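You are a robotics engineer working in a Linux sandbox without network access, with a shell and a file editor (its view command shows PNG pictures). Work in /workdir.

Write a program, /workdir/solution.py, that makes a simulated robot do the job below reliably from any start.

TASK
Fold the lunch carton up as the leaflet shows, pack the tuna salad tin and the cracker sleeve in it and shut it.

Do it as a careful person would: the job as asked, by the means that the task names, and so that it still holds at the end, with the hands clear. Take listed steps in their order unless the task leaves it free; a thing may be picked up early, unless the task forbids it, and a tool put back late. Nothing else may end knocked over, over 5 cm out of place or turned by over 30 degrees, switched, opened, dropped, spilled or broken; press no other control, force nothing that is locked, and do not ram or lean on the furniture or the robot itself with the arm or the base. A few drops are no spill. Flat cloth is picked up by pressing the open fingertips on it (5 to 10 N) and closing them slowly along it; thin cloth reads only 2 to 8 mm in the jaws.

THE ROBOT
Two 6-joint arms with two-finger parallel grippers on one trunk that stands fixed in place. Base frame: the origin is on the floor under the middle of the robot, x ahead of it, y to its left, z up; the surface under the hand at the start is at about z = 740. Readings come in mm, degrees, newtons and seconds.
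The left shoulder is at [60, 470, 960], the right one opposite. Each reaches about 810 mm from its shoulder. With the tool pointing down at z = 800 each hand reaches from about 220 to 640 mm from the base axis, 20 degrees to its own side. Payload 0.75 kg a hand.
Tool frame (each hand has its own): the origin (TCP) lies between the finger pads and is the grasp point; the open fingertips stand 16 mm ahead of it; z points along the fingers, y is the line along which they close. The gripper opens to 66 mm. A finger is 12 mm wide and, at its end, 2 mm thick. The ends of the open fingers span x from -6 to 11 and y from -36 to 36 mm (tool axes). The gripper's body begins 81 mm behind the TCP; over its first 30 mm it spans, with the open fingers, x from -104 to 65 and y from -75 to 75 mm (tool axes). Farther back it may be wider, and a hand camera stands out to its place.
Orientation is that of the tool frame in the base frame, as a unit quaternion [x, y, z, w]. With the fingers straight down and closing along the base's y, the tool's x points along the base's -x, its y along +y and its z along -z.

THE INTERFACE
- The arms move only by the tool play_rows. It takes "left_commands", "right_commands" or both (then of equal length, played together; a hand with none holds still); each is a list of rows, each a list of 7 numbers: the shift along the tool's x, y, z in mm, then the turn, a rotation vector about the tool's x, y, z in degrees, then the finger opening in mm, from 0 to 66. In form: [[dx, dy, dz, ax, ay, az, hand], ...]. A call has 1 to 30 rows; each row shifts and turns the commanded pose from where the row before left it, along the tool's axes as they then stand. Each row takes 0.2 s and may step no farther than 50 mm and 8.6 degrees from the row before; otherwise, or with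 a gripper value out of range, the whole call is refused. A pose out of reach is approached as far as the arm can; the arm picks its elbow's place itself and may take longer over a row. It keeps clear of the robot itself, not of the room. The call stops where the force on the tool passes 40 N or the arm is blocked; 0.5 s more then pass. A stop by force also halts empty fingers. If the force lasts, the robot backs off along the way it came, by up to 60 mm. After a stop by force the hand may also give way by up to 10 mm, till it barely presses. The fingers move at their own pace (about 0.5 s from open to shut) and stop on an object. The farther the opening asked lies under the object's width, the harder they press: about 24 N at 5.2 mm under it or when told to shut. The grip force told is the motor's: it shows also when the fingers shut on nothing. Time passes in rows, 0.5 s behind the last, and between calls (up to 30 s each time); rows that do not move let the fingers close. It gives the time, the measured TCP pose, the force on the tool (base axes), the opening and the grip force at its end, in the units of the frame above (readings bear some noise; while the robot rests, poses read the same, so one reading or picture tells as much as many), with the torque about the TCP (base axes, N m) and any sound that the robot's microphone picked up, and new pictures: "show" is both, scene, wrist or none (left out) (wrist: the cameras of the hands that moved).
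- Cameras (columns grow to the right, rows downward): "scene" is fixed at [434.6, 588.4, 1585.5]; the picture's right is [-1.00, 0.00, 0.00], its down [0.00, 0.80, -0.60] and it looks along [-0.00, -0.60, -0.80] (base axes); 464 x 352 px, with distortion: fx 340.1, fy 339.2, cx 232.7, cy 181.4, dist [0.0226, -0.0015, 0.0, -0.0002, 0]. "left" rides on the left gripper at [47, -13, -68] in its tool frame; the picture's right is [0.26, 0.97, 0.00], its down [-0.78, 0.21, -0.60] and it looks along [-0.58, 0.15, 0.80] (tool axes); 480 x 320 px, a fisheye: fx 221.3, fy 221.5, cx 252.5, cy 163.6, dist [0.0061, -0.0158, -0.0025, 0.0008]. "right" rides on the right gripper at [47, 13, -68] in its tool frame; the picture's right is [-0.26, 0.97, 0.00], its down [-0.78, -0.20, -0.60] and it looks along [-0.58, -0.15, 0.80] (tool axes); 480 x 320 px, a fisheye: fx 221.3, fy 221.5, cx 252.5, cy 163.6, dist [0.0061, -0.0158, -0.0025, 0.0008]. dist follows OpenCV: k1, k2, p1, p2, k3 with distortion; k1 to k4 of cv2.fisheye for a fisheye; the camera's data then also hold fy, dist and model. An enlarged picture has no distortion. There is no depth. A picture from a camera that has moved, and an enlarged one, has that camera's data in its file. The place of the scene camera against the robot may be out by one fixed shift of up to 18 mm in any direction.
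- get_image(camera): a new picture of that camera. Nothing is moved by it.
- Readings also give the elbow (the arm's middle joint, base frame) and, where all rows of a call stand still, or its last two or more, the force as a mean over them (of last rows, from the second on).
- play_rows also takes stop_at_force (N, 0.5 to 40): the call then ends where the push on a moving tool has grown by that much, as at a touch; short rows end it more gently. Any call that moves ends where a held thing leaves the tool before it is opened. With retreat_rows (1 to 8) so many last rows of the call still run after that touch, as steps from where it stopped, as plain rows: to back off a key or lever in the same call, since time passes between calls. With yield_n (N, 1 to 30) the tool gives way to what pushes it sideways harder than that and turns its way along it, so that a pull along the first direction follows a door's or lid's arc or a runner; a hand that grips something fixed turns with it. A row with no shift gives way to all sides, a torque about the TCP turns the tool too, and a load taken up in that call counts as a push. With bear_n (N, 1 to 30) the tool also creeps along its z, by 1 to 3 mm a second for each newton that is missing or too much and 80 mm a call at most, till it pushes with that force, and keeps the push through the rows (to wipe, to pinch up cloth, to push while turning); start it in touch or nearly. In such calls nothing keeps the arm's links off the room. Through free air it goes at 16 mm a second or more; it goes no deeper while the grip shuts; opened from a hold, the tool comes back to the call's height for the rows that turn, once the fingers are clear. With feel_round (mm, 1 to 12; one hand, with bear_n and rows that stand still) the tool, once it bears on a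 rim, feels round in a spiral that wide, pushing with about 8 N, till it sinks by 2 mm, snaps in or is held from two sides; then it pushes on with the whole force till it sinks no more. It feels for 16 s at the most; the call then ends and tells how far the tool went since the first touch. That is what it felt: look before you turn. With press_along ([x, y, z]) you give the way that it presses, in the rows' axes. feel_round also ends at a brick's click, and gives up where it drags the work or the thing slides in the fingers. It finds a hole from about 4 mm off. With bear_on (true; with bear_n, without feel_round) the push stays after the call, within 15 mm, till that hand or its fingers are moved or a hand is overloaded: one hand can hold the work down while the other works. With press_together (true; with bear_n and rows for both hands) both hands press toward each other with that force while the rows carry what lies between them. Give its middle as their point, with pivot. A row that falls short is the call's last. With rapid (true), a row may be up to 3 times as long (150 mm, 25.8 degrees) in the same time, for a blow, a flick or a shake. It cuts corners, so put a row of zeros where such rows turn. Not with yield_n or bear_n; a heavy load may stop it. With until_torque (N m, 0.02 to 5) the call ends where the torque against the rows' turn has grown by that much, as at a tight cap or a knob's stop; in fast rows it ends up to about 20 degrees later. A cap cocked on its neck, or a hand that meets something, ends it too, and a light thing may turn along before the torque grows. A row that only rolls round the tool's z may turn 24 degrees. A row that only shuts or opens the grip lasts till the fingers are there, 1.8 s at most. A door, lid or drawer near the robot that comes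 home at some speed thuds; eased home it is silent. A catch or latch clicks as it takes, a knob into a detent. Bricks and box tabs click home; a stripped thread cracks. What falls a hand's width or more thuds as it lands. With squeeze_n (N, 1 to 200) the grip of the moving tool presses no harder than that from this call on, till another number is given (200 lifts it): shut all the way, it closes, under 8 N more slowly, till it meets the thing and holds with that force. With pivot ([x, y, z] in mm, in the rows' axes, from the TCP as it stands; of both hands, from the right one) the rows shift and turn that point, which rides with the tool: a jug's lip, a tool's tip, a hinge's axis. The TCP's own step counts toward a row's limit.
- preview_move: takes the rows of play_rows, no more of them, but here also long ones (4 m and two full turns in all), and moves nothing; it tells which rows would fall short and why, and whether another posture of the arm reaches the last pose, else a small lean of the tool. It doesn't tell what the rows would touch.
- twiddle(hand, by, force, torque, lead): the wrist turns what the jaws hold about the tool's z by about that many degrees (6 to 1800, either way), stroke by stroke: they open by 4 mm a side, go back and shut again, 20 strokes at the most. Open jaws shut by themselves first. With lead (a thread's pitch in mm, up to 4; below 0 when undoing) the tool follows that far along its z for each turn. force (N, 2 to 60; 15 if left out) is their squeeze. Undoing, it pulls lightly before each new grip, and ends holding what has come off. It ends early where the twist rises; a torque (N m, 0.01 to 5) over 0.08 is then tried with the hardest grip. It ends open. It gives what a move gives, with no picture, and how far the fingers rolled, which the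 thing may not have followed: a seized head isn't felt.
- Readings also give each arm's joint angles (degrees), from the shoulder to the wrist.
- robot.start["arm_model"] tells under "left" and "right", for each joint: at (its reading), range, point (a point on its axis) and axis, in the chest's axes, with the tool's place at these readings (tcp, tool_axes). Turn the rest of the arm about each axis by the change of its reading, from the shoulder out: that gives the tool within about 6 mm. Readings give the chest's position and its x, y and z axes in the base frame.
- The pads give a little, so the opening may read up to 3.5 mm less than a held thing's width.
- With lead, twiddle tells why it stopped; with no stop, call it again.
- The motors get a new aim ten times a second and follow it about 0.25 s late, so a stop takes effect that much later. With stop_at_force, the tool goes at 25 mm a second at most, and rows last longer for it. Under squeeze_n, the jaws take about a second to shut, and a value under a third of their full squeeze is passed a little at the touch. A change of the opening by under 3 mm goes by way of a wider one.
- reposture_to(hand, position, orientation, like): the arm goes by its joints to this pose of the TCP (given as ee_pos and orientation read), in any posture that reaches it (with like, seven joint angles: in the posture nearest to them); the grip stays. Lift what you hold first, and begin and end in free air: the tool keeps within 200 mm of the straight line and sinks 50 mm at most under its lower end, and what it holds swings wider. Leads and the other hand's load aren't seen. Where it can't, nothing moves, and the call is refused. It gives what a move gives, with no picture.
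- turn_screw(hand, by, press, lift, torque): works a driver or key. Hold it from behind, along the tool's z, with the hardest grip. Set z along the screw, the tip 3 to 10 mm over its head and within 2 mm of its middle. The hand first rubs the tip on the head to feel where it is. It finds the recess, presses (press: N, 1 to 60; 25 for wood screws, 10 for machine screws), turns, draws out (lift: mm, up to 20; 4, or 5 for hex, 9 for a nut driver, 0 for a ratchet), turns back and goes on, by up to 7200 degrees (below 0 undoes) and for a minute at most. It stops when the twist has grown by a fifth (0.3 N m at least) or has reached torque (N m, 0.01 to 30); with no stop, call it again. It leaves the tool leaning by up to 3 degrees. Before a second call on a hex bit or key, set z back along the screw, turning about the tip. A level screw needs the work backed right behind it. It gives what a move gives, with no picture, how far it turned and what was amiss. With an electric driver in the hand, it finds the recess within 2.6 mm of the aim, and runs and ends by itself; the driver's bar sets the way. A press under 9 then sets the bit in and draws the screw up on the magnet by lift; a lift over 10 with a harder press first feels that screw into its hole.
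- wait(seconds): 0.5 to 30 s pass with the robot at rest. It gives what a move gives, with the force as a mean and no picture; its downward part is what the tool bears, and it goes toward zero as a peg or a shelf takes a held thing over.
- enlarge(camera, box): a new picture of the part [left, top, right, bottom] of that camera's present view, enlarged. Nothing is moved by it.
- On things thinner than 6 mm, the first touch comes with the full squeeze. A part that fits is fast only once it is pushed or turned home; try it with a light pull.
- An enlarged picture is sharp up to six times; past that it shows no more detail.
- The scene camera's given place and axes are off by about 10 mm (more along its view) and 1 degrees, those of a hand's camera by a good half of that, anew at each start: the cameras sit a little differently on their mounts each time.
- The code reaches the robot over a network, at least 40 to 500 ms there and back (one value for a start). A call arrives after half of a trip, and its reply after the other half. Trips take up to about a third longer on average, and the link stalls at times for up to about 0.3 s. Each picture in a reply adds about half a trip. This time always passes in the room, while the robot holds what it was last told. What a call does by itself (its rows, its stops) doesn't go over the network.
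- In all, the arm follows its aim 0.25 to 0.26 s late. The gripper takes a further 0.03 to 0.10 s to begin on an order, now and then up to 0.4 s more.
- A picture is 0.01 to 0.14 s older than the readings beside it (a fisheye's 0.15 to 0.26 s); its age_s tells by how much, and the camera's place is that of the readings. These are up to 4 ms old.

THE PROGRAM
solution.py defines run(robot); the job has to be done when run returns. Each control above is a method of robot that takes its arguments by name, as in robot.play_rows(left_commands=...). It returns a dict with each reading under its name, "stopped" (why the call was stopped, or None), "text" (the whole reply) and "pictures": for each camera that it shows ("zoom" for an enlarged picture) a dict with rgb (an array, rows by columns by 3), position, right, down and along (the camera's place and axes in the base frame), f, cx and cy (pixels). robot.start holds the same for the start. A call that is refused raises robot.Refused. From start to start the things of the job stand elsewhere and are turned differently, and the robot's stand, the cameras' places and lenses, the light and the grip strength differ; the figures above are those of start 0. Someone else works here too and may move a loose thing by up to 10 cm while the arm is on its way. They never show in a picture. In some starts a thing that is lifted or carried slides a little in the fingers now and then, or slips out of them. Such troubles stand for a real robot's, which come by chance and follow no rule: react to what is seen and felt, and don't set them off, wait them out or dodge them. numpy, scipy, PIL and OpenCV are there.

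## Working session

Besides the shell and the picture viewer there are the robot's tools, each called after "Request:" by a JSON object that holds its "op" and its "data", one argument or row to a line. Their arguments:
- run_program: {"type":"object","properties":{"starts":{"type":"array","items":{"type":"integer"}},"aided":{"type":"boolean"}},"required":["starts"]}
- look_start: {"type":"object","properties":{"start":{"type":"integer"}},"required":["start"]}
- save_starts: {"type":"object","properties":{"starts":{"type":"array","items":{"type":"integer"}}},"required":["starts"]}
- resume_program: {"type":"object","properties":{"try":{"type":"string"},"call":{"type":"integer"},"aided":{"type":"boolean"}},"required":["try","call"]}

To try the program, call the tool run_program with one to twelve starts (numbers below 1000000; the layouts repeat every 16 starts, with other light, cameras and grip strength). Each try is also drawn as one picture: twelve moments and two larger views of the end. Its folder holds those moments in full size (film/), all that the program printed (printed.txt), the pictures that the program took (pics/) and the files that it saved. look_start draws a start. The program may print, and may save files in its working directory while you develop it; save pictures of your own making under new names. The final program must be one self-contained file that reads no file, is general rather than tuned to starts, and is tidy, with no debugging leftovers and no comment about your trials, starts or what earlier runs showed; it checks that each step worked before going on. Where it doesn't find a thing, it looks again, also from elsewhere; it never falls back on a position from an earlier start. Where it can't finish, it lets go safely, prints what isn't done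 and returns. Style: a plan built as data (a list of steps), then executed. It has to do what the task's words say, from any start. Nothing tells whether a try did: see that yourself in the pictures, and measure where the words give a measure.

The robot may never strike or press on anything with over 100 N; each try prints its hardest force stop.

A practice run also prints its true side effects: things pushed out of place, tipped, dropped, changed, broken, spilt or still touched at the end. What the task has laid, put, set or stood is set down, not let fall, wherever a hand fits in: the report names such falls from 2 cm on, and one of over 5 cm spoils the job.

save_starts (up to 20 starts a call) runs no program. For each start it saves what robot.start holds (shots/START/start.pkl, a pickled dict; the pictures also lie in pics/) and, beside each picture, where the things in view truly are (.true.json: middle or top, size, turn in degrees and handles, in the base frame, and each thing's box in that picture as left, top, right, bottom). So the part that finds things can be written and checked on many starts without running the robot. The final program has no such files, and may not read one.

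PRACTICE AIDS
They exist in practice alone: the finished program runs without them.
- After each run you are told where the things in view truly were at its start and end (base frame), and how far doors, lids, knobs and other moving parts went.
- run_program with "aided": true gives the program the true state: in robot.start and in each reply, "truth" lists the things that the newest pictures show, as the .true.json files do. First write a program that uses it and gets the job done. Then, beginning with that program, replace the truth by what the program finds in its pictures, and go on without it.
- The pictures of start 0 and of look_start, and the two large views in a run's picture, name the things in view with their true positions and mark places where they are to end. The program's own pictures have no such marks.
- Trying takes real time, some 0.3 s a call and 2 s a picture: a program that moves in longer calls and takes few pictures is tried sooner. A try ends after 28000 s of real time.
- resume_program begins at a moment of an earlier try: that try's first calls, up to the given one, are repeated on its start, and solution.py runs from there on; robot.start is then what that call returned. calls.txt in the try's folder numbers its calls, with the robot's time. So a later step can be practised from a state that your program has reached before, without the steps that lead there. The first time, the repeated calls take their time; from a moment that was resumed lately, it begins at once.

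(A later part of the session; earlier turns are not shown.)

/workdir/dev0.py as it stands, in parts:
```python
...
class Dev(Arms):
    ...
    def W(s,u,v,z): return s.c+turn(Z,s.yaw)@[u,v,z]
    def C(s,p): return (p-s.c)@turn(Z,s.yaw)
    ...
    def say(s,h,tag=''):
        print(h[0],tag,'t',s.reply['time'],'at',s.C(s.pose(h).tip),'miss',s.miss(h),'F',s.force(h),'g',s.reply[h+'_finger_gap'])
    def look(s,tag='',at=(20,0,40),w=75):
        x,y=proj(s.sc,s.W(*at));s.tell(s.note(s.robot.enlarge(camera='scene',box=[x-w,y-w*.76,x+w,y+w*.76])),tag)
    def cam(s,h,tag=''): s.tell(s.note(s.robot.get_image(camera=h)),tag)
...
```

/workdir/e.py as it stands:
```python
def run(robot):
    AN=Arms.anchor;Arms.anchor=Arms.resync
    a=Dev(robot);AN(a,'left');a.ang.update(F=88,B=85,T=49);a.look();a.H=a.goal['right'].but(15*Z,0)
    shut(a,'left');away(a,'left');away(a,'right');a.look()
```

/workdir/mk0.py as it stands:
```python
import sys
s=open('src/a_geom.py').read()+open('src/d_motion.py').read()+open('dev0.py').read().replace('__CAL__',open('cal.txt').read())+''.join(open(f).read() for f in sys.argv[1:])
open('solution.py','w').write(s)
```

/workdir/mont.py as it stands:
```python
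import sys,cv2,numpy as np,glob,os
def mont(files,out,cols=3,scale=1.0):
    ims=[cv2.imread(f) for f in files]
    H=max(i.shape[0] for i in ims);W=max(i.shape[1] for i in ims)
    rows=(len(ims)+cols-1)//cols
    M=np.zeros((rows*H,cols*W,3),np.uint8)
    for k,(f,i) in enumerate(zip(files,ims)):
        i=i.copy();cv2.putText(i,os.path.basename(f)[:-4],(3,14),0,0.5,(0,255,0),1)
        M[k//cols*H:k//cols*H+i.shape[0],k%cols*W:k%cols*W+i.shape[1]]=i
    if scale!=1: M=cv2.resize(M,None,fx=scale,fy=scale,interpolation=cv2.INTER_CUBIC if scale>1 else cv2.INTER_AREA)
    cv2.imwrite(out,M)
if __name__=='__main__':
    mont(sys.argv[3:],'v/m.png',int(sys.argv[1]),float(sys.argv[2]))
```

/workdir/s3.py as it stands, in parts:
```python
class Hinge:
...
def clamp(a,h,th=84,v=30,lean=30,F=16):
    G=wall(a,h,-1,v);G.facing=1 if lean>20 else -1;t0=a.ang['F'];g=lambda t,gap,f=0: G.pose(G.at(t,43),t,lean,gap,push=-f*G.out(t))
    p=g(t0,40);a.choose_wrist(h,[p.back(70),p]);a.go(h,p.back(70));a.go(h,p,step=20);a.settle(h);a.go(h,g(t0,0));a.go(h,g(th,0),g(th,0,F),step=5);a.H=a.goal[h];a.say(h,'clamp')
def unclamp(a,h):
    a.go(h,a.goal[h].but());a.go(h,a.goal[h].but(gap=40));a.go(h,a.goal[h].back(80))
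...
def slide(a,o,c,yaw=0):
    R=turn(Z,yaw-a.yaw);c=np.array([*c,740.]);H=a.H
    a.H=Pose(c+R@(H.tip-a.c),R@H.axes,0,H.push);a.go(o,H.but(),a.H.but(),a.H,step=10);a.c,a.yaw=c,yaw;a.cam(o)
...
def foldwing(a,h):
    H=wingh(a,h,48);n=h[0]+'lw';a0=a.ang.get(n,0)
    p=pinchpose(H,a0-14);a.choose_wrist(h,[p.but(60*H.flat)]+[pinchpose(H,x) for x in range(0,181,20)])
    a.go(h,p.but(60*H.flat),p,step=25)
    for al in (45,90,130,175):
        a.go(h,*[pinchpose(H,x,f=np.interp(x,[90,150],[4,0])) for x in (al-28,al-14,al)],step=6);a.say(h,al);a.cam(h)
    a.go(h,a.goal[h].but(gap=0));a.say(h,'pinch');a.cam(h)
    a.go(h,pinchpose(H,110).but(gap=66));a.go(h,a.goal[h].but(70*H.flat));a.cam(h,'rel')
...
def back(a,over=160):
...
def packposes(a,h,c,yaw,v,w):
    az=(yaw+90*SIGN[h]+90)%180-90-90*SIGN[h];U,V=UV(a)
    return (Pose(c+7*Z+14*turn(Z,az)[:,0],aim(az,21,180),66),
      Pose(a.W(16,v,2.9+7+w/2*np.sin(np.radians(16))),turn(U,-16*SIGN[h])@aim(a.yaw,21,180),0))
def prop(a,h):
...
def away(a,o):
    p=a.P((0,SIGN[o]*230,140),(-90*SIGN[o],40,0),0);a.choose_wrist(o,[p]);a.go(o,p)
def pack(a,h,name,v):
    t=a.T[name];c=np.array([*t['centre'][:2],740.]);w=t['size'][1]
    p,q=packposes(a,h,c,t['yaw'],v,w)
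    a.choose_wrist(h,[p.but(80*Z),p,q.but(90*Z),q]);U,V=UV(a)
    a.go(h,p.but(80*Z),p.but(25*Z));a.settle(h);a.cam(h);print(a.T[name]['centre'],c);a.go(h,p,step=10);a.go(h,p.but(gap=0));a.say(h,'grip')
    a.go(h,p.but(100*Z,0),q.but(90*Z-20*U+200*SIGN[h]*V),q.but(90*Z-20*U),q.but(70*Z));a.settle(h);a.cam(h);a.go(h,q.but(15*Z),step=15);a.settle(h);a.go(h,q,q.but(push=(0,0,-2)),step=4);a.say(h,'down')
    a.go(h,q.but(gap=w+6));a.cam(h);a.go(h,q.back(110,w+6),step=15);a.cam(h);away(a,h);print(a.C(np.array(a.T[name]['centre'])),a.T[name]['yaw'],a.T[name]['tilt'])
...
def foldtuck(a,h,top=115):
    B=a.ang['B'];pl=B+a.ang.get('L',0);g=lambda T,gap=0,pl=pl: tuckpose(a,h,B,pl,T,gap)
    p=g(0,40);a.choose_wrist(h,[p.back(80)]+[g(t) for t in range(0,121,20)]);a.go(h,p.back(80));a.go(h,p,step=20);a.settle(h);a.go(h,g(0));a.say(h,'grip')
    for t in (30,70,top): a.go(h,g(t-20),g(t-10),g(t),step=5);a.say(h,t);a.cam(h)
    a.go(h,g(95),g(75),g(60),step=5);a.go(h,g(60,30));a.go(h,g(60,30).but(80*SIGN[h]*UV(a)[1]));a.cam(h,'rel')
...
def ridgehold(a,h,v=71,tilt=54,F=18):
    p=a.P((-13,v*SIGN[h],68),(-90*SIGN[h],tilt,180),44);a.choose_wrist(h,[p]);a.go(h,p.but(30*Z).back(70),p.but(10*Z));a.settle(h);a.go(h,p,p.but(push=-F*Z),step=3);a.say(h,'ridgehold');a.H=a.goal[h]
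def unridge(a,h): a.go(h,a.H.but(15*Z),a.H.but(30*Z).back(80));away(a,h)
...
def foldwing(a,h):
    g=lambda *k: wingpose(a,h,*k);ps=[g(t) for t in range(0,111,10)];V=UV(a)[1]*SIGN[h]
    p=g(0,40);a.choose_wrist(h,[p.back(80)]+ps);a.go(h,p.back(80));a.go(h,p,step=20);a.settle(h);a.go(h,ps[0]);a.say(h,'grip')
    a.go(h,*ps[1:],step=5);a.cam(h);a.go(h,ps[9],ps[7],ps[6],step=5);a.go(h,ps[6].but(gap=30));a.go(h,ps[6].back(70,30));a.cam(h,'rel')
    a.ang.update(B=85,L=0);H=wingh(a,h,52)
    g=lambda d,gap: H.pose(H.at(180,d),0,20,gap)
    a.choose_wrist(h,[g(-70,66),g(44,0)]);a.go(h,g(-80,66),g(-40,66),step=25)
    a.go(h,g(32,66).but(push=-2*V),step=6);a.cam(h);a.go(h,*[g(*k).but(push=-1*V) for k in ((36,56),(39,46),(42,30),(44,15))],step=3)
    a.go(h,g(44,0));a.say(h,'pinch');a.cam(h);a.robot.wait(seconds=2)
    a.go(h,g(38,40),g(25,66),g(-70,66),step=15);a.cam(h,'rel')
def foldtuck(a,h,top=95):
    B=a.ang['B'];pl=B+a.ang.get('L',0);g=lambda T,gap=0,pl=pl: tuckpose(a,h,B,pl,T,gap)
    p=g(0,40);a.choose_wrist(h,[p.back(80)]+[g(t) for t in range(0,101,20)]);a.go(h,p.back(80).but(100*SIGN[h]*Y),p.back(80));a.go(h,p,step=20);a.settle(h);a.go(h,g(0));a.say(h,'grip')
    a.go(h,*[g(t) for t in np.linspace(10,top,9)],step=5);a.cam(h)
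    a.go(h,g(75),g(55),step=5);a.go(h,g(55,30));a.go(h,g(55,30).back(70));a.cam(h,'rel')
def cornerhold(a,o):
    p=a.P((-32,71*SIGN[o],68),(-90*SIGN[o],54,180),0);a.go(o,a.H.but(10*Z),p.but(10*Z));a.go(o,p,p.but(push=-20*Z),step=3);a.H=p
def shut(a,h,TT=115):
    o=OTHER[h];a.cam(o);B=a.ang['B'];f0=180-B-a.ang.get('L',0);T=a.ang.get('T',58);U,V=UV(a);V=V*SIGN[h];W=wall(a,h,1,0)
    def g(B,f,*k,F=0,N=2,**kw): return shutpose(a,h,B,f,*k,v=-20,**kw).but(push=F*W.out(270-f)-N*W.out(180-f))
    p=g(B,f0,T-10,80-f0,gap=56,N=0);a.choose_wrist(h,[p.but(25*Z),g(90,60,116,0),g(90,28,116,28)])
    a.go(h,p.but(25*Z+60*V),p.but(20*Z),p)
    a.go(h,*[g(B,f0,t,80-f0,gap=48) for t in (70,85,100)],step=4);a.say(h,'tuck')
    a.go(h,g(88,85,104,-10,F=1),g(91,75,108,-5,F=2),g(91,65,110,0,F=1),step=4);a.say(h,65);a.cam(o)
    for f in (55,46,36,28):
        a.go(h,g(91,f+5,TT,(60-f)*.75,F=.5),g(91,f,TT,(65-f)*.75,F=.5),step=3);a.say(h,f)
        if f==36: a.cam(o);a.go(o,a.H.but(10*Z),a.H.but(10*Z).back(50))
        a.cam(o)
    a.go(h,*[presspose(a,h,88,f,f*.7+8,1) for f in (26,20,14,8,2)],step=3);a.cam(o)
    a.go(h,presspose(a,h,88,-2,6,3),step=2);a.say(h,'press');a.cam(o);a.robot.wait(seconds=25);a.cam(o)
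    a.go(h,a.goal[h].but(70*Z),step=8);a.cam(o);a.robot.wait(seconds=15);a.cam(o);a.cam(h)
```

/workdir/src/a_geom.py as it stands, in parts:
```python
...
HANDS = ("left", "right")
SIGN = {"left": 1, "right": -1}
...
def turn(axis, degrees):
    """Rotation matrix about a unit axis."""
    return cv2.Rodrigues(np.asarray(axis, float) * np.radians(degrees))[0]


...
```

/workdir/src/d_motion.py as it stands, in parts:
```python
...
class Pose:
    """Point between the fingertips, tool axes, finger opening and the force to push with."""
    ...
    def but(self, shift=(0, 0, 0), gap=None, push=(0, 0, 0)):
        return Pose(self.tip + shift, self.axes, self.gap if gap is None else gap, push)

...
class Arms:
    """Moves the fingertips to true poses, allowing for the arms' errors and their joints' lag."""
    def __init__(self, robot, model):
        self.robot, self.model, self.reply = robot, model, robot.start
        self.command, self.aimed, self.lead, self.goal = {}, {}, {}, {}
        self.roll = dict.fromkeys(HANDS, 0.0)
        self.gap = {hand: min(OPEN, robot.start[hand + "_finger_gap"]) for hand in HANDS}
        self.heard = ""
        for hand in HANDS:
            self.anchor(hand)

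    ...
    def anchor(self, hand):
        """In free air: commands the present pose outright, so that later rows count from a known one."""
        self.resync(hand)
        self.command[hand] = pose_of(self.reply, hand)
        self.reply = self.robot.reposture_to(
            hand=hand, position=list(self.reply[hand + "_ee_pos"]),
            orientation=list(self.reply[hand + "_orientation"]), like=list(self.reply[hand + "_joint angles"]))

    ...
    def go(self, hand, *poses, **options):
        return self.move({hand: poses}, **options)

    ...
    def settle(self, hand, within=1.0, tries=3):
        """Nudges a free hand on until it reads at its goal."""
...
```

Request:
{"op": "resume_program", "data": {
  "try": "064_start0",
  "call": 452,
  "aided": true
}}

```text
start 0: the program ran to its end; ended at 902 s after 32 calls; force stops 1, the hardest at 48 N; side effects: none; picture: runs/065_start0/film.png
truly, at the start (base frame, mm): lunch carton middle [382.0, -1.0, 741.0], turned -92.0 degrees; tuna salad tin middle [433.0, 342.0, 749.0], turned -69.0 degrees; lunch carton inside top [386.0, -1.0, 743.0], turned -92.0 degrees; cracker sleeve middle [360.0, -313.0, 749.0], turned -81.0 degrees; lunch carton left front ear middle [306.0, 102.0, 741.0], turned to -0.0 degrees (shut 90.0, open 0.0); lunch carton left outer wall middle [386.0, 114.0, 741.0], turned to -0.0 degrees (shut 90.0, open 0.0); lunch carton left wall top middle [387.0, 148.0, 741.0], turned to -0.0 degrees (shut 90.0, open 0.0); lunch carton left inner wall middle [388.0, 182.0, 741.0], turned to -0.0 degrees (shut 90.0, open 0.0); lunch carton right wall top middle [377.0, -151.0, 741.0], turned to -0.0 degrees (shut 90.0, open 0.0); lunch carton right front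 ear middle [300.0, -100.0, 741.0], turned to -0.0 degrees (shut 90.0, open 0.0); lunch carton right inner wall middle [376.0, -185.0, 741.0], turned to -0.0 degrees (shut 90.0, open 0.0); lunch carton right outer wall middle [378.0, -116.0, 741.0], turned to -0.0 degrees (shut 90.0, open 0.0); lunch carton front wall middle [302.0, 1.0, 741.0], turned to 0.0 degrees (shut 90.0, open 0.0); lunch carton left back ear middle [464.0, 97.0, 741.0], turned to 0.0 degrees (shut 90.0, open 0.0); lunch carton right back ear middle [458.0, -105.0, 741.0], turned to 0.0 degrees (shut 90.0, open 0.0); lunch carton back wall middle [463.0, -4.0, 741.0], turned to -0.0 degrees (shut 90.0, open 0.0)
truly, at the end (base frame, mm): lunch carton middle [324.0, 60.0, 741.0], turned -79.0 degrees; lunch carton left lid wing middle [315.0, 129.0, 834.0], turned to 97.5 degrees (shut 90.0, open 0.0); lunch carton left wall top middle [309.0, 139.0, 804.0], turned to 91.2 degrees (shut 90.0, open 0.0); lunch carton tuck flap middle [312.0, 58.0, 911.0], turned to -1.5 degrees (shut 90.0, open 0.0); lunch carton left outer wall middle [308.0, 142.0, 773.0], turned to 89.6 degrees (shut 90.0, open 0.0); lunch carton left inner wall middle [309.0, 135.0, 774.0], turned to 88.2 degrees (shut 90.0, open 0.0); lunch carton lid middle [348.0, 65.0, 846.0], turned to 28.6 degrees (shut 90.0, open 0.0); lunch carton front wall middle [273.0, 50.0, 772.0], turned to 83.6 degrees (shut 90.0, open 0.0); lunch carton back wall middle [372.0, 70.0, 773.0], turned to 91.1 degrees (shut 90.0, open 0.0); lunch carton right wall top middle [340.0, -18.0, 804.0], turned to 91.5 degrees (shut 90.0, open 0.0); lunch carton right outer wall middle [340.0, -22.0, 773.0], turned to 89.6 degrees (shut 90.0, open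 0.0)
truly, parts that move: lunch carton left front ear turns from 90 (shut) to 0 (open) degrees: -0 at the start, -0 to 90.9 on the way, 89.4 at the end; lunch carton left outer wall turns from 90 (shut) to 0 (open) degrees: -0 at the start, -0 to 90.1 on the way, 89.6 at the end; lunch carton left wall top turns from 90 (shut) to 0 (open) degrees: -0 at the start, -0 to 94.5 on the way, 91.2 at the end; lunch carton left inner wall turns from 90 (shut) to 0 (open) degrees: -0 at the start, -0 to 89.2 on the way, 88.2 at the end; lunch carton right wall top turns from 90 (shut) to 0 (open) degrees: -0 at the start, -0 to 94.8 on the way, 91.5 at the end; lunch carton right front ear turns from 90 (shut) to 0 (open) degrees: -0 at the start, -0 to 89.5 on the way, 89.5 at the end; lunch carton right inner wall turns from 90 (shut) to 0 (open) degrees: -0 at the start, -0 to 90.9 on the way, 87.8 at the end; lunch carton right outer wall turns from 90 (shut) to 0 (open) degrees: -0 at the start, -0 to 90.2 on the way, 89.6 at the end
  LOOK  [359.   27.1] 1.4 0 B=85 F=88 T=49 liw=85 llw=98 lwt=94 riw=84 rlw=99 rwt=95
  LOOK  [359.   27.1] 1.4 0 B=85 F=88 T=49 liw=85 llw=98 lwt=94 riw=84 rlw=99 rwt=95
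l tuck t 820.5 at [ 45.5 -18.7 150.1] miss [-0.1  1.3 -0.1] F [ 2.1 -0.3  5.8] g 48.2
l 65 t 824.3 at [  3.  -19.9 125.3] miss [2.8 0.1 3.8] F [ 5.3 -5.9  3.1] g 46.1
  LOOK  [358.8  27. ] 1.6 0 B=91 F=88 L=21 T=111 liw=86 llw=98 lwt=94 riw=84 rlw=99 rwt=95
l 55 t 826.9 at [ -4.8 -20.7 113.1] miss [ 1.2 -0.7  3.8] F [ 1.2 -2.   2.2] g 44.5
  LOOK  [359.  27.] 1.4 0 B=91 F=88 L=31 T=116 liw=86 llw=98 lwt=94 riw=84 rlw=99 rwt=95
l 46 t 830.0 at [-13.5 -20.3 101.8] miss [-2.  -0.3  2.2] F [ 0.9 -3.5  0.2] g 46.1
  LOOK  [359.  27.] 1.3 0 B=91 F=88 L=43 T=113 liw=86 llw=98 lwt=93 riw=84 rlw=99 rwt=95
l 36 t 832.5 at [-15.8 -19.8  92.5] miss [-0.1  0.2  4.4] F [-0.3 -2.   3.3] g 51.4
  LOOK  [359.  27.] 1.3 0 B=91 F=88 L=48 T=116 liw=86 llw=98 lwt=93 riw=84 rlw=99 rwt=95
  TEXT ["right hand out of reach, approached as far as the arm can: row 14 (row 14: the arm can't take that pose from this posture; short by 1.0 mm and 12.0 degrees)"]
  LOOK  [355.8  21.2] 13.5 0 B=91 F=85 L=54 T=97 liw=86 llw=98 lwt=93 riw=85 rlw=99 rwt=95
l 28 t 840.8 at [-11.7 -30.  102.5] miss [ 7.9 -8.3 24. ] F [-9.6 11.2 28.6] g 52.6
  LOOK  [360.   19.3] 11.7 4 B=90 F=84 L=46 T=116 liw=87 llw=98 lwt=93 riw=85 rlw=99 rwt=95
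  TEXT ['stopped in row 11 (left hand): the force on the tool passed its limit at 48 N (the readings are from after the stop); the commanded pose is now the measured one']
  LOOK  [364.3  12.3] 8.7 0 B=83 F=84 L=39 T=69 llw=98 rlw=99
l press t 850.8 at [ -2.8 -29.2 109.1] miss [35.9 -3.8 48.1] F [-5.5 17.9 31.8] g 66.2
  LOOK  [364.7   9.2] 8.0 1 B=83 F=84 L=36 T=68 llw=98 rlw=99
  LOOK  [364.3   5.7] 7.9 1 B=83 F=84 L=36 T=69 llw=98 rlw=99
  LOOK  [338.   14.7] 12.3 0 B=91 F=84 L=24 T=65 llw=98 rlw=99
  LOOK  [338.  14.] 13.1 0 B=91 F=84 L=24 T=65 llw=98 rlw=99
  LOOK  [338.  14.] 13.1 0 B=91 F=84 L=24 T=65 llw=98 rlw=99
  TEXT ['stopped in row 10 (left hand): the held thing left the tool; the commanded pose is now the measured one']
  LOOK  [324.   60.3] 11.1 0 B=91 F=84 L=29 llw=98 rlw=98
```

```bash
cd /workdir && sed -i 's/if f==36: a.cam(o);/if f==46: /' s3.py && sed -i 's/        self.roll = dict.fromkeys(HANDS, 0.0)/        self.roll = {hand: self.joints(hand)[3] for hand in HANDS}/' src/d_motion.py && python3 mk0.py s3.py e.py && python3 dry.py 359,27,1 | grep ok
```

```text
ok 25.59999999999994
```

Request:
{"op": "resume_program", "data": {
  "try": "064_start0",
  "call": 452,
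  "aided": true
}}

```text
start 0: the program ran to its end; ended at 897 s after 31 calls; force stops 0; side effects: none; picture: runs/066_start0/film.png
truly, at the start (base frame, mm): lunch carton middle [382.0, -1.0, 741.0], turned -92.0 degrees; tuna salad tin middle [433.0, 342.0, 749.0], turned -69.0 degrees; lunch carton inside top [386.0, -1.0, 743.0], turned -92.0 degrees; cracker sleeve middle [360.0, -313.0, 749.0], turned -81.0 degrees; lunch carton left front ear middle [306.0, 102.0, 741.0], turned to -0.0 degrees (shut 90.0, open 0.0); lunch carton left outer wall middle [386.0, 114.0, 741.0], turned to -0.0 degrees (shut 90.0, open 0.0); lunch carton left wall top middle [387.0, 148.0, 741.0], turned to -0.0 degrees (shut 90.0, open 0.0); lunch carton left inner wall middle [388.0, 182.0, 741.0], turned to -0.0 degrees (shut 90.0, open 0.0); lunch carton right wall top middle [377.0, -151.0, 741.0], turned to -0.0 degrees (shut 90.0, open 0.0); lunch carton right front ear middle [300.0, -100.0, 741.0], turned to -0.0 degrees (shut 90.0, open 0.0); lunch carton right inner wall middle [376.0, -185.0, 741.0], turned to -0.0 degrees (shut 90.0, open 0.0); lunch carton right outer wall middle [378.0, -116.0, 741.0], turned to -0.0 degrees (shut 90.0, open 0.0); lunch carton front wall middle [302.0, 1.0, 741.0], turned to 0.0 degrees (shut 90.0, open 0.0); lunch carton left back ear middle [464.0, 97.0, 741.0], turned to 0.0 degrees (shut 90.0, open 0.0); lunch carton right back ear middle [458.0, -105.0, 741.0], turned to 0.0 degrees (shut 90.0, open 0.0); lunch carton back wall middle [463.0, -4.0, 741.0], turned to -0.0 degrees (shut 90.0, open 0.0)
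truly, at the end (base frame, mm): lunch carton left wall top middle [360.0, 89.0, 804.0], turned to 93.2 degrees (shut 90.0, open 0.0); lunch carton right wall top middle [368.0, -71.0, 804.0], turned to 94.4 degrees (shut 90.0, open 0.0); lunch carton right outer wall middle [368.0, -74.0, 773.0], turned to 89.6 degrees (shut 90.0, open 0.0); lunch carton left outer wall middle [359.0, 92.0, 773.0], turned to 89.6 degrees (shut 90.0, open 0.0); lunch carton right front ear middle [337.0, -73.0, 773.0], turned to 89.4 degrees (shut 90.0, open 0.0); lunch carton left lid wing middle [357.0, 78.0, 791.0], turned to 98.0 degrees (shut 90.0, open 0.0); lunch carton right inner wall middle [368.0, -67.0, 773.0], turned to 85.0 degrees (shut 90.0, open 0.0); lunch carton left inner wall middle [360.0, 85.0, 773.0], turned to 86.1 degrees (shut 90.0, open 0.0); lunch carton lid middle [365.0, 9.0, 814.0], turned to 77.7 degrees (shut 90.0, open 0.0); lunch carton tuck flap middle [317.0, 6.0, 795.0], turned to 97.8 degrees (shut 90.0, open 0.0); lunch carton back wall middle [412.0, 11.0, 773.0], turned to 91.2 degrees (shut 90.0, open 0.0); lunch carton front wall middle [312.0, 6.0, 773.0], turned to 84.4 degrees (shut 90.0, open 0.0)
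truly, parts that move: lunch carton left front ear turns from 90 (shut) to 0 (open) degrees: -0 at the start, -0 to 89.4 on the way, 89.4 at the end; lunch carton left outer wall turns from 90 (shut) to 0 (open) degrees: -0 at the start, -0 to 89.6 on the way, 89.6 at the end; lunch carton left wall top turns from 90 (shut) to 0 (open) degrees: -0 at the start, -0 to 94.3 on the way, 93.2 at the end; lunch carton left inner wall turns from 90 (shut) to 0 (open) degrees: -0 at the start, -0 to 86.1 on the way, 86.1 at the end; lunch carton right wall top turns from 90 (shut) to 0 (open) degrees: -0 at the start, -0 to 94.9 on the way, 94.4 at the end; lunch carton right front ear turns from 90 (shut) to 0 (open) degrees: -0 at the start, -0 to 89.7 on the way, 89.4 at the end; lunch carton right inner wall turns from 90 (shut) to 0 (open) degrees: -0 at the start, -0 to 85 on the way, 85 at the end; lunch carton right outer wall turns from 90 (shut) to 0 (open) degrees: -0 at the start, -0 to 90.2 on the way, 89.6 at the end
  LOOK  [359.   27.1] 1.4 0 B=85 F=88 T=49 llw=98 lwt=94 riw=84 rlw=99 rwt=95
  LOOK  [359.   27.1] 1.4 0 B=85 F=88 T=49 llw=98 lwt=94 riw=84 rlw=99 rwt=95
l tuck t 820.5 at [ 45.7 -18.6 151. ] miss [0.1 1.4 0.8] F [0.  1.6 5.5] g 48.2
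l 65 t 824.2 at [  2.5 -20.3 125.9] miss [ 2.3 -0.2  4.4] F [ 5.2 -5.9  2.9] g 46.2
  LOOK  [359.   27.1] 1.4 0 B=91 F=88 L=20 T=111 llw=98 lwt=94 riw=84 rlw=99 rwt=95
l 55 t 827.5 at [ -6.4 -20.9 111.6] miss [-0.4 -0.9  2.3] F [ 2.  -3.   2.3] g 44.2
  LOOK  [359.   27.1] 1.2 0 B=91 F=88 L=33 T=116 llw=98 lwt=94 riw=84 rlw=99 rwt=95
l 46 t 830.0 at [-11.3 -20.9 103.5] miss [ 0.3 -0.8  3.9] F [ 3.1 -4.7 -0.2] g 46.6
  LOOK  [356.   21.3] 0.7 0 B=91 F=88 L=40 T=116 llw=98 lwt=93 riw=84 rlw=99 rwt=95
l 36 t 834.9 at [-13.4 -19.9  88.1] miss [2.2 0.1 0. ] F [ 0.3 -0.3  3.3] g 51.0
  LOOK  [362.9  18.9] 1.6 0 B=91 F=88 L=56 T=110 llw=98 lwt=93 riw=84 rlw=99 rwt=95
l 28 t 837.9 at [-15.4 -20.3  77.6] miss [ 1.9 -0.2 -0.9] F [-0.4  1.1  3.8] g 46.9
  LOOK  [369.9  16. ] 3.1 0 B=91 F=88 L=65 T=111 llw=98 lwt=93 riw=84 rlw=99 rwt=95
  LOOK  [366.   11.2] 2.9 0 B=91 F=84 L=77 T=98 llw=98 lwt=93 riw=85 rlw=99 rwt=94
l press t 842.6 at [-26.6 -20.   71. ] miss [11.1  0.6 10. ] F [-3.8  9.2 12. ] g 66.0
  LOOK  [366.   9.] 2.6 0 B=91 F=84 L=78 T=98 llw=98 lwt=93 riw=85 rlw=99 rwt=94
  LOOK  [366.   8.] 2.6 0 B=91 F=84 L=78 T=98 llw=98 lwt=93 riw=85 rlw=101 rwt=94
  LOOK  [364.    8.8] 2.9 0 B=91 F=84 L=78 T=98 llw=98 lwt=93 riw=85 rlw=99 rwt=94
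  LOOK  [364.    8.8] 2.9 0 B=91 F=84 L=78 T=98 llw=98 lwt=93 riw=85 rlw=99 rwt=94
  LOOK  [364.    8.8] 2.9 0 B=91 F=84 L=78 T=98 liw=86 llw=98 lwt=93 riw=85 rlw=99 rwt=94
  LOOK  [363.8   8.9] 3.0 0 B=91 L=78 T=98 liw=86 llw=98 lwt=93 riw=85 rlw=99 rwt=94
```

```bash
cd /workdir; python3 - <<'E'
import json,glob
for s in range(16):
    T={}
    for f in glob.glob(f'shots/{s}/pics/*.true.json'):
        d=json.load(open(f))
        for t in (d if isinstance(d,list) else d['things']): T[t['name']]=t
    if s==0:
        for n in ('lunch carton','lunch carton inside','tuna salad tin','cracker sleeve','lunch carton lid'): print(T[n])
    print(s,[T[n]['size'] for n in ('lunch carton','lunch carton inside','tuna salad tin','cracker sleeve') if n in T])
E
python3 mont.py 2 1.5 start0/pics/000_scene.png runs/066_start0/pics/$(ls runs/066_start0/pics | grep png | tail -1)
```

```text
{'name': 'lunch carton', 'centre': [382.0, -1.0, 741.0], 'size': [166.0, 98.0, 3.0], 'yaw': -92.0, 'tilt': 0, 'foot_top_z': [740.0, 743.0], 'box': [113, 25, 234, 123]}
{'name': 'lunch carton inside', 'top': [386.0, -1.0, 743.0], 'size': [122.0, 71.0], 'yaw': -92.0}
{'name': 'tuna salad tin', 'centre': [433.0, 342.0, 749.0], 'size': [82.0, 52.0, 18.0], 'yaw': -69.0, 'tilt': 0, 'foot_top_z': [740.0, 758.0], 'box': [365, 136, 385, 150]}
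{'name': 'cracker sleeve', 'centre': [360.0, -313.0, 749.0], 'size': [80.0, 48.0, 18.0], 'yaw': -81.0, 'tilt': 0, 'foot_top_z': [740.0, 758.0], 'box': [16, 32, 60, 85]}Traceback (most recent call last):
  File "<stdin>", line 8, in <module>
KeyError: 'lunch carton lid'
```

View /workdir/v/m.png

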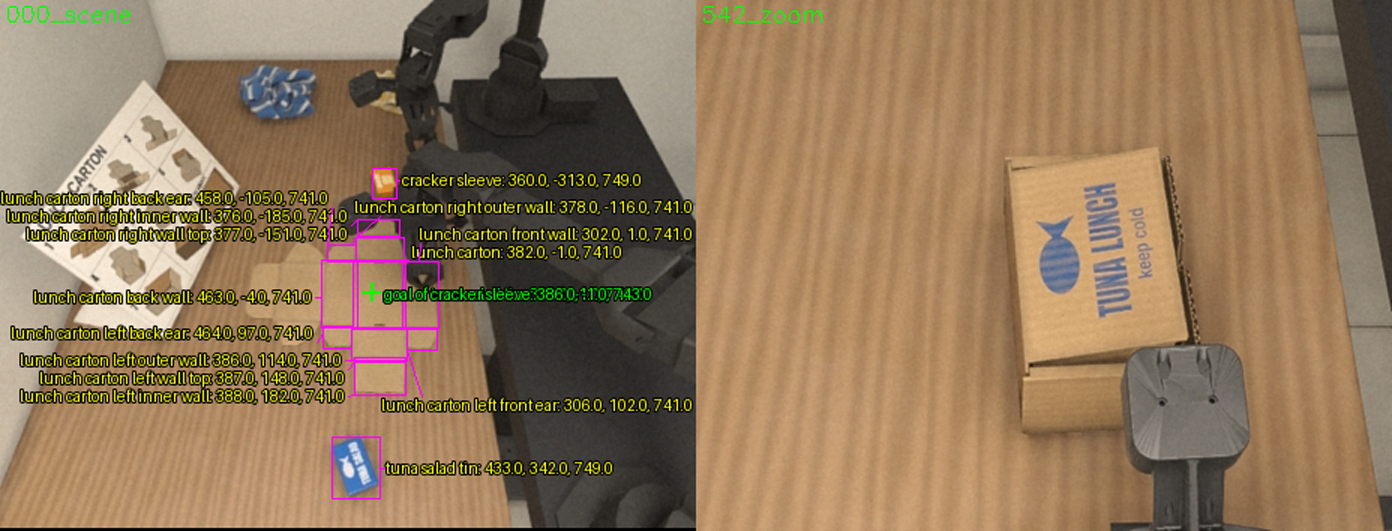

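```bash
cd /workdir && python3 - <<'E'
s=open('s3.py').read()
s=s.replace("Pose(c+7*Z+14","Pose(c+8*Z+14").replace("2.9+7+w/2","2.9+8+w/2").replace("a.go(h,p,step=10);a.go(h,p.but(gap=0));a.say(h,'grip')","a.go(h,p.but(3*Z),step=10);a.go(h,p);a.settle(h);a.go(h,p.but(gap=0));a.say(h,'grip')").replace("w+6","w+4")
s=s.replace("a.go(h,g(44,0));a.say(h,'pinch');a.cam(h);a.robot.wait(seconds=2)\n    a.go(h,g(38,40)","a.go(h,g(44,8),g(38,40)")
s=s.replace("if f==46: a.go(o,a.H.but(10*Z),a.H.but(10*Z).back(50))","if f==46: a.go(o,a.H.but(10*Z),step=3);a.go(o,a.H.but(10*Z).back(50))")
open('s3.py','w').write(s)
E
cat > e.py <<'E'
def run(robot):
    AN=Arms.anchor;Arms.anchor=Arms.resync
    a=Dev(robot);a.ang.update(F=88,B=84);a.look();unclamp(a,'left');Arms.anchor=AN
    for h in HANDS: a.anchor(h)
    away(a,'right');a.look();clamp(a,'left',88);slide(a,'left',(355,25),0);unclamp(a,'left');a.cam('left');away(a,'left');a.look()
    pack(a,'left','tuna salad tin',-28);pack(a,'right','cracker sleeve',32)
    ridgehold(a,'left');foldwing(a,'right');away(a,'right');unridge(a,'left');a.look()
    ridgehold(a,'right');foldwing(a,'left');foldtuck(a,'left',100);cornerhold(a,'right');a.cam('right');print([a.C(np.array(a.T[n]['centre'])) for n in ('tuna salad tin','cracker sleeve')]);shut(a,'left');away(a,'left');away(a,'right');a.look()
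E
python3 mk0.py s3.py e.py && python3 dry.py 403,29,-8 | grep -v "table\|err"
```

```text
[433, 342, 749] [433. 342. 740.]
[ 78. 317.   9.] -69 0
[360, -313, 749] [ 360. -313.  740.]
[   5. -338.    9.] -81 0
[array([ 78., 317.,   9.]), array([   5., -338.,    9.])]
ok 181.39999999999824
CLOSE pack 484 stand right hous 40
```

Request:
{"op": "resume_program", "data": {
  "try": "061_start0",
  "call": 309,
  "aided": true
}}

```text
start 0: the program ran to its end; ended at 897 s after 174 calls; force stops 0; side effects: lunch carton front is still touched; lunch carton lid is still touched; lunch carton flap is still touched; lunch carton left side is still touched; lc tin does not stay where it was left; picture: runs/067_start0/film.png
truly, at the start (base frame, mm): lunch carton middle [382.0, -1.0, 741.0], turned -92.0 degrees; tuna salad tin middle [433.0, 342.0, 749.0], turned -69.0 degrees; lunch carton inside top [386.0, -1.0, 743.0], turned -92.0 degrees; cracker sleeve middle [360.0, -313.0, 749.0], turned -81.0 degrees; lunch carton left front ear middle [306.0, 102.0, 741.0], turned to -0.0 degrees (shut 90.0, open 0.0); lunch carton left outer wall middle [386.0, 114.0, 741.0], turned to -0.0 degrees (shut 90.0, open 0.0); lunch carton left wall top middle [387.0, 148.0, 741.0], turned to -0.0 degrees (shut 90.0, open 0.0); lunch carton left inner wall middle [388.0, 182.0, 741.0], turned to -0.0 degrees (shut 90.0, open 0.0); lunch carton right wall top middle [377.0, -151.0, 741.0], turned to -0.0 degrees (shut 90.0, open 0.0); lunch carton right front ear middle [300.0, -100.0, 741.0], turned to -0.0 degrees (shut 90.0, open 0.0); lunch carton right inner wall middle [376.0, -185.0, 741.0], turned to -0.0 degrees (shut 90.0, open 0.0);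 lunch carton right outer wall middle [378.0, -116.0, 741.0], turned to -0.0 degrees (shut 90.0, open 0.0); lunch carton front wall middle [302.0, 1.0, 741.0], turned to 0.0 degrees (shut 90.0, open 0.0); lunch carton left back ear middle [464.0, 97.0, 741.0], turned to 0.0 degrees (shut 90.0, open 0.0); lunch carton right back ear middle [458.0, -105.0, 741.0], turned to 0.0 degrees (shut 90.0, open 0.0); lunch carton back wall middle [463.0, -4.0, 741.0], turned to -0.0 degrees (shut 90.0, open 0.0)
truly, at the end (base frame, mm): lunch carton middle [233.0, 261.0, 753.0], turned -81.0 degrees; cracker sleeve middle [236.0, 298.0, 761.0], turned -172.0 degrees; lunch carton tuck flap middle [263.0, 270.0, 901.0], turned to 88.4 degrees (shut 90.0, open 0.0); lunch carton lid middle [291.0, 273.0, 853.0], turned to 10.5 degrees (shut 90.0, open 0.0); lunch carton right lid wing middle [280.0, 197.0, 854.0], turned to 86.4 degrees (shut 90.0, open 0.0); lunch carton left lid wing middle [258.0, 342.0, 851.0], turned to 87.1 degrees (shut 90.0, open 0.0); lunch carton right wall top middle [257.0, 185.0, 817.0], turned to 94.5 degrees (shut 90.0, open 0.0); lunch carton back wall middle [286.0, 270.0, 774.0], turned to 91.2 degrees (shut 90.0, open 0.0); lunch carton left wall top middle [233.0, 344.0, 813.0], turned to 93.4 degrees (shut 90.0, open 0.0); lunch carton right outer wall middle [252.0, 181.0, 786.0], turned to 89.6 degrees (shut 90.0, open 0.0); lunch carton left outer wall middle [227.0, 346.0, 782.0], turned to 89.6 degrees (shut 90.0, open 0.0)
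truly, parts that move: lunch carton left front ear turns from 90 (shut) to 0 (open) degrees: -0 at the start, -0 to 90.2 on the way, 90.2 at the end; lunch carton left outer wall turns from 90 (shut) to 0 (open) degrees: -0 at the start, -0 to 90.4 on the way, 89.6 at the end; lunch carton left wall top turns from 90 (shut) to 0 (open) degrees: -0 at the start, -0 to 94.3 on the way, 93.4 at the end; lunch carton left inner wall turns from 90 (shut) to 0 (open) degrees: -0 at the start, -0 to 89.2 on the way, 86 at the end; lunch carton right wall top turns from 90 (shut) to 0 (open) degrees: -0 at the start, -0 to 94.8 on the way, 94.5 at the end; lunch carton right front ear turns from 90 (shut) to 0 (open) degrees: -0 at the start, -0 to 90.2 on the way, 89.4 at the end; lunch carton right inner wall turns from 90 (shut) to 0 (open) degrees: -0 at the start, -0 to 90.8 on the way, 84.8 at the end; lunch carton right outer wall turns from 90 (shut) to 0 (open) degrees: -0 at the start, -0 to 90.3 on the way, 89.6 at the end
 t 749.0 at [-15.6 -69.2  65.4] miss [-2.7  1.7 -2.6] F [-5.1 -3.5 19.8] g 43.7
l grip t 760.0 at [ 60.7  94.5 116.6] miss [-0.2  0.5  0.3] F [ 5.4 -1.7  0. ] g 2.0
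  LOOK  [357.9  30.1] 1.5 0 F=88 L=-3 llw=110 lwt=94 riw=85 rlw=86 rwt=95
  LOOK rel [357.9  30.3] 1.6 0 B=85 F=88 llw=56 lwt=94 riw=85 rlw=86 rwt=95
  LOOK  [357.9  30.1] 1.5 0 F=88 llw=134 lwt=94 riw=85 rlw=86 rwt=94
  LOOK rel [357.9  30.3] 1.6 0 B=85 F=88 llw=87 lwt=94 riw=85 rlw=86 rwt=94
l grip t 797.1 at [ 67.   -4.9 177.3] miss [-0.9  0.1 -0.6] F [ 6.3 -6.2 -0.2] g 2.0
  LOOK  [358.9  30.1] 0.9 0 B=85 F=88 T=98 llw=87 lwt=94 riw=85 rlw=86 rwt=95
  LOOK rel [359.   29.9] 0.7 0 B=85 F=88 T=49 llw=87 lwt=94 riw=85 rlw=86 rwt=95
  LOOK  [358.  28.] 2.2 0 B=85 F=88 T=49 llw=87 lwt=94 riw=85 rlw=86 rwt=95
[array([  4.5, -39.2,  12. ]), array([ 5.3, 32.8, 12. ])]
  LOOK  [358.  28.] 2.2 0 B=85 F=88 T=49 llw=87 lwt=94 riw=85 rlw=86 rwt=95
l tuck t 818.8 at [ 46.9 -19.6 152. ] miss [0.5 0.4 1.8] F [2.  0.5 6.2] g 48.2
l 65 t 822.5 at [  0.7 -21.4 125.8] miss [ 0.6 -1.4  4.3] F [ 5.9 -6.1  2.5] g 46.2
  LOOK  [358.  28.] 2.2 0 B=91 F=88 L=22 T=108 llw=87 lwt=94 riw=85 rlw=86 rwt=95
l 55 t 825.5 at [ -4.3 -20.2 114.2] miss [ 1.7 -0.1  5. ] F [ 3.7 -3.5  1.9] g 43.4
  LOOK  [358.  28.] 2.2 0 B=91 F=88 L=31 T=117 llw=87 lwt=94 riw=85 rlw=87 rwt=95
l 46 t 827.9 at [ -5.6 -20.1 105.2] miss [5.9 0.2 5.6] F [ 5.5 -4.1  1.2] g 50.2
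  LOOK  [350.7  27.8] 3.9 0 B=91 F=88 L=31 T=128 llw=87 lwt=94 riw=84 rlw=86 rwt=95
l 36 t 834.2 at [ -9.8 -19.7  93.8] miss [5.9 0.7 5.7] F [ 1.6 -0.3  6.8] g 47.8
  LOOK  [350.1  28. ] 3.9 0 B=91 F=88 L=43 T=123 llw=88 lwt=94 riw=84 rlw=88 rwt=95
l 28 t 836.8 at [-13.5 -19.6  82.2] miss [3.8 0.6 3.7] F [-0.1  1.3  5.8] g 47.3
  LOOK  [349.   27.8] 4.1 0 B=91 F=88 L=54 T=123 llw=88 lwt=94 riw=84 rlw=88 rwt=95
  LOOK  [335.2  19.4] 6.2 0 B=91 F=88 L=35 T=110 llw=88 lwt=94 riw=85 rlw=87 rwt=95
l press t 843.0 at [-17.4 -27.4  81.9] miss [21.  -5.2 20.9] F [ 2.   6.  15.2] g 66.0
  LOOK  [317.2  12.7] 8.3 0 B=91 F=88 L=35 T=118 llw=88 lwt=94 riw=85 rlw=88 rwt=95
  LOOK  [316.2  11.7] 8.8 0 B=91 F=88 L=35 T=118 llw=88 lwt=94 riw=85 rlw=87 rwt=95
  LOOK  [298.7  17.3] 8.7 0 B=91 F=88 L=18 T=77 llw=87 lwt=94 riw=85 rlw=86 rwt=95
  LOOK  [298.7  17.1] 8.5 0 B=91 F=88 L=18 T=74 llw=87 lwt=93 riw=85 rlw=86 rwt=95
  LOOK  [298.7  17.1] 8.5 0 B=91 F=88 L=18 T=73 llw=87 lwt=93 riw=85 rlw=86 rwt=95
  LOOK  [232.7 261.1] 8.5 12 B=91 F=88 L=10 T=88 liw=86 llw=87 lwt=93 riw=85 rlw=86 rwt=94
```

```bash
cd /workdir && head -26 runs/067_start0/printed.txt | cut -c1-140; P=runs/067_start0/pics; python3 mont.py 3 1 $(ls $P/*_right.png | sed -n '2p;3p;4p')
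```

```text
  LOOK  [402.2  28.7] -7.6 0 B=83 F=88
  LOOK  [398.   32.7] -6.7 0 B=83 F=88
l clamp t 582.0 at [-52.5  29.9  43.6] miss [-2.   0.2 -0.8] F [ 4.3 -6.   8.8] g 2.4
  LOOK  [358.2  28. ] 0.2 1 B=83 F=88
  LOOK  [357.   28.9] 1.2 0 B=83 F=88
  LOOK  [356.8  29. ] 1.0 0 
  LOOK  [356.8  29. ] 1.0 0 
[433.0, 342.0, 749.0] [433. 342. 740.]
l grip t 607.1 at [ 87.  298.7   9.5] miss [0.3 0.3 1.5] F [ 4.3  0.1 -0.6] g 51.4
  LOOK  [356.9  29.1] 0.9 0 B=83 F=88
l down t 625.7 at [ 16.6 -28.5  17.5] miss [ 0.7 -0.4 -0.6] F [-1.3  3.4  3.9] g 51.4
  LOOK  [356.8  29. ] 1.1 0 B=83 F=88
  LOOK  [356.8  29. ] 1.1 0 B=83 F=88
[  3.6 -30.1  12. ] 3.0 0
  LOOK  [356.8  29. ] 1.0 0 
[365.0, -236.0, 749.0] [ 365. -236.  740.]
r grip t 649.1 at [   4.  -249.7    9.7] miss [2.5 1.6 1.7] F [1.4 0.4 0.3] g 47.0
  LOOK  [357.   28.9] 1.2 0 B=83 F=88
r down t 667.3 at [17.3 32.5 19.6] miss [1.3 0.5 2.1] F [-3.5 -5.4  3.4] g 47.0
  LOOK  [356.8  29. ] 1.1 0 B=83 F=88
  LOOK  [356.9  29.1] 0.9 0 B=83 F=88
[ 4.6 32.9 12. ] -179.0 0
l ridgehold t 686.1 at [-14.4  71.   66.6] miss [-1.4  0.  -1.4] F [-0.9  1.8 19.9] g 44.4
r grip t 698.0 at [ 61.8 -95.2 116. ] miss [-0.4 -1.3 -0.2] F [1.5 2.8 0. ] g 2.0
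  LOOK  [356.9  28.9] 1.2 0 F=88 L=-3 liw=85 lwt=94 rlw=109
  LOOK rel [357.6  28.9] 1.5 0 B=85 F=88 liw=85 lwt=94 rlw=55
```

View /workdir/v/m.png

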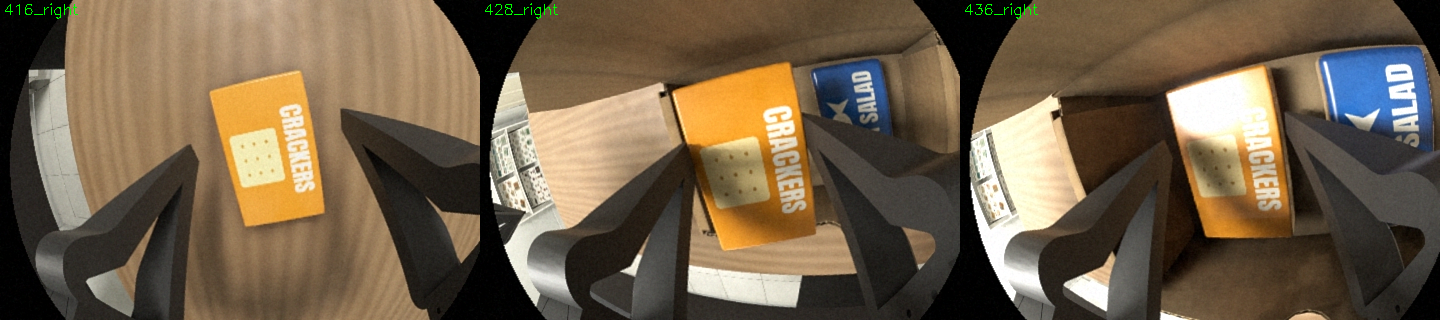

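```bash
cd /workdir; python3 - <<'E'
s=open('s3.py').read()
s=s.replace("Pose(a.W(16,v,2.9+8+w/2*np.sin(np.radians(16))),turn(U,-16*SIGN[h])","Pose(a.W(16,v,18 if w>50 else 23),turn(U,(-15 if w>50 else 8))")
s=s.replace("a.go(h,g(44,8),g(38,40)","a.go(h,g(44,0));a.go(h,g(38,40)")
open('s3.py','w').write(s)
E
cat > e.py <<'E'
def run(robot):
    a=Dev(robot);a.ang.update(F=88,B=84);a.look();pack(a,'right','cracker sleeve',27)
    ridgehold(a,'left');foldwing(a,'right');away(a,'right');unridge(a,'left');a.look()
    ridgehold(a,'right');foldwing(a,'left');foldtuck(a,'left',100);cornerhold(a,'right');a.cam('right');print([a.C(np.array(a.T[n]['centre'])) for n in ('tuna salad tin','cracker sleeve')]);shut(a,'left');away(a,'left');away(a,'right');a.look()
E
python3 mk0.py s3.py e.py && python3 dry.py 357,29,1 | grep -v "table\|err"; awk '$2>626 && $2<642' runs/067_start0/calls.txt | tr '\n' ';'
```

```text
[360, -313, 749] [ 360. -313.  740.]
[  -3. -342.    9.] -81 0
[array([ 81.5, 311.6,   9. ]), array([  -3., -342.,    9.])]
ok 138.0000000000007
CLOSE pack 483 hands   1
CLOSE pack 484 hands   6
CLOSE away 477 hands   2
357 627.1 s play_rows;358 627.2 s get_image;359 629.6 s play_rows;360 629.7 s get_image;361 633.5 s play_rows;362 640.2 s play_rows;363 641.1 s play_rows;
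```

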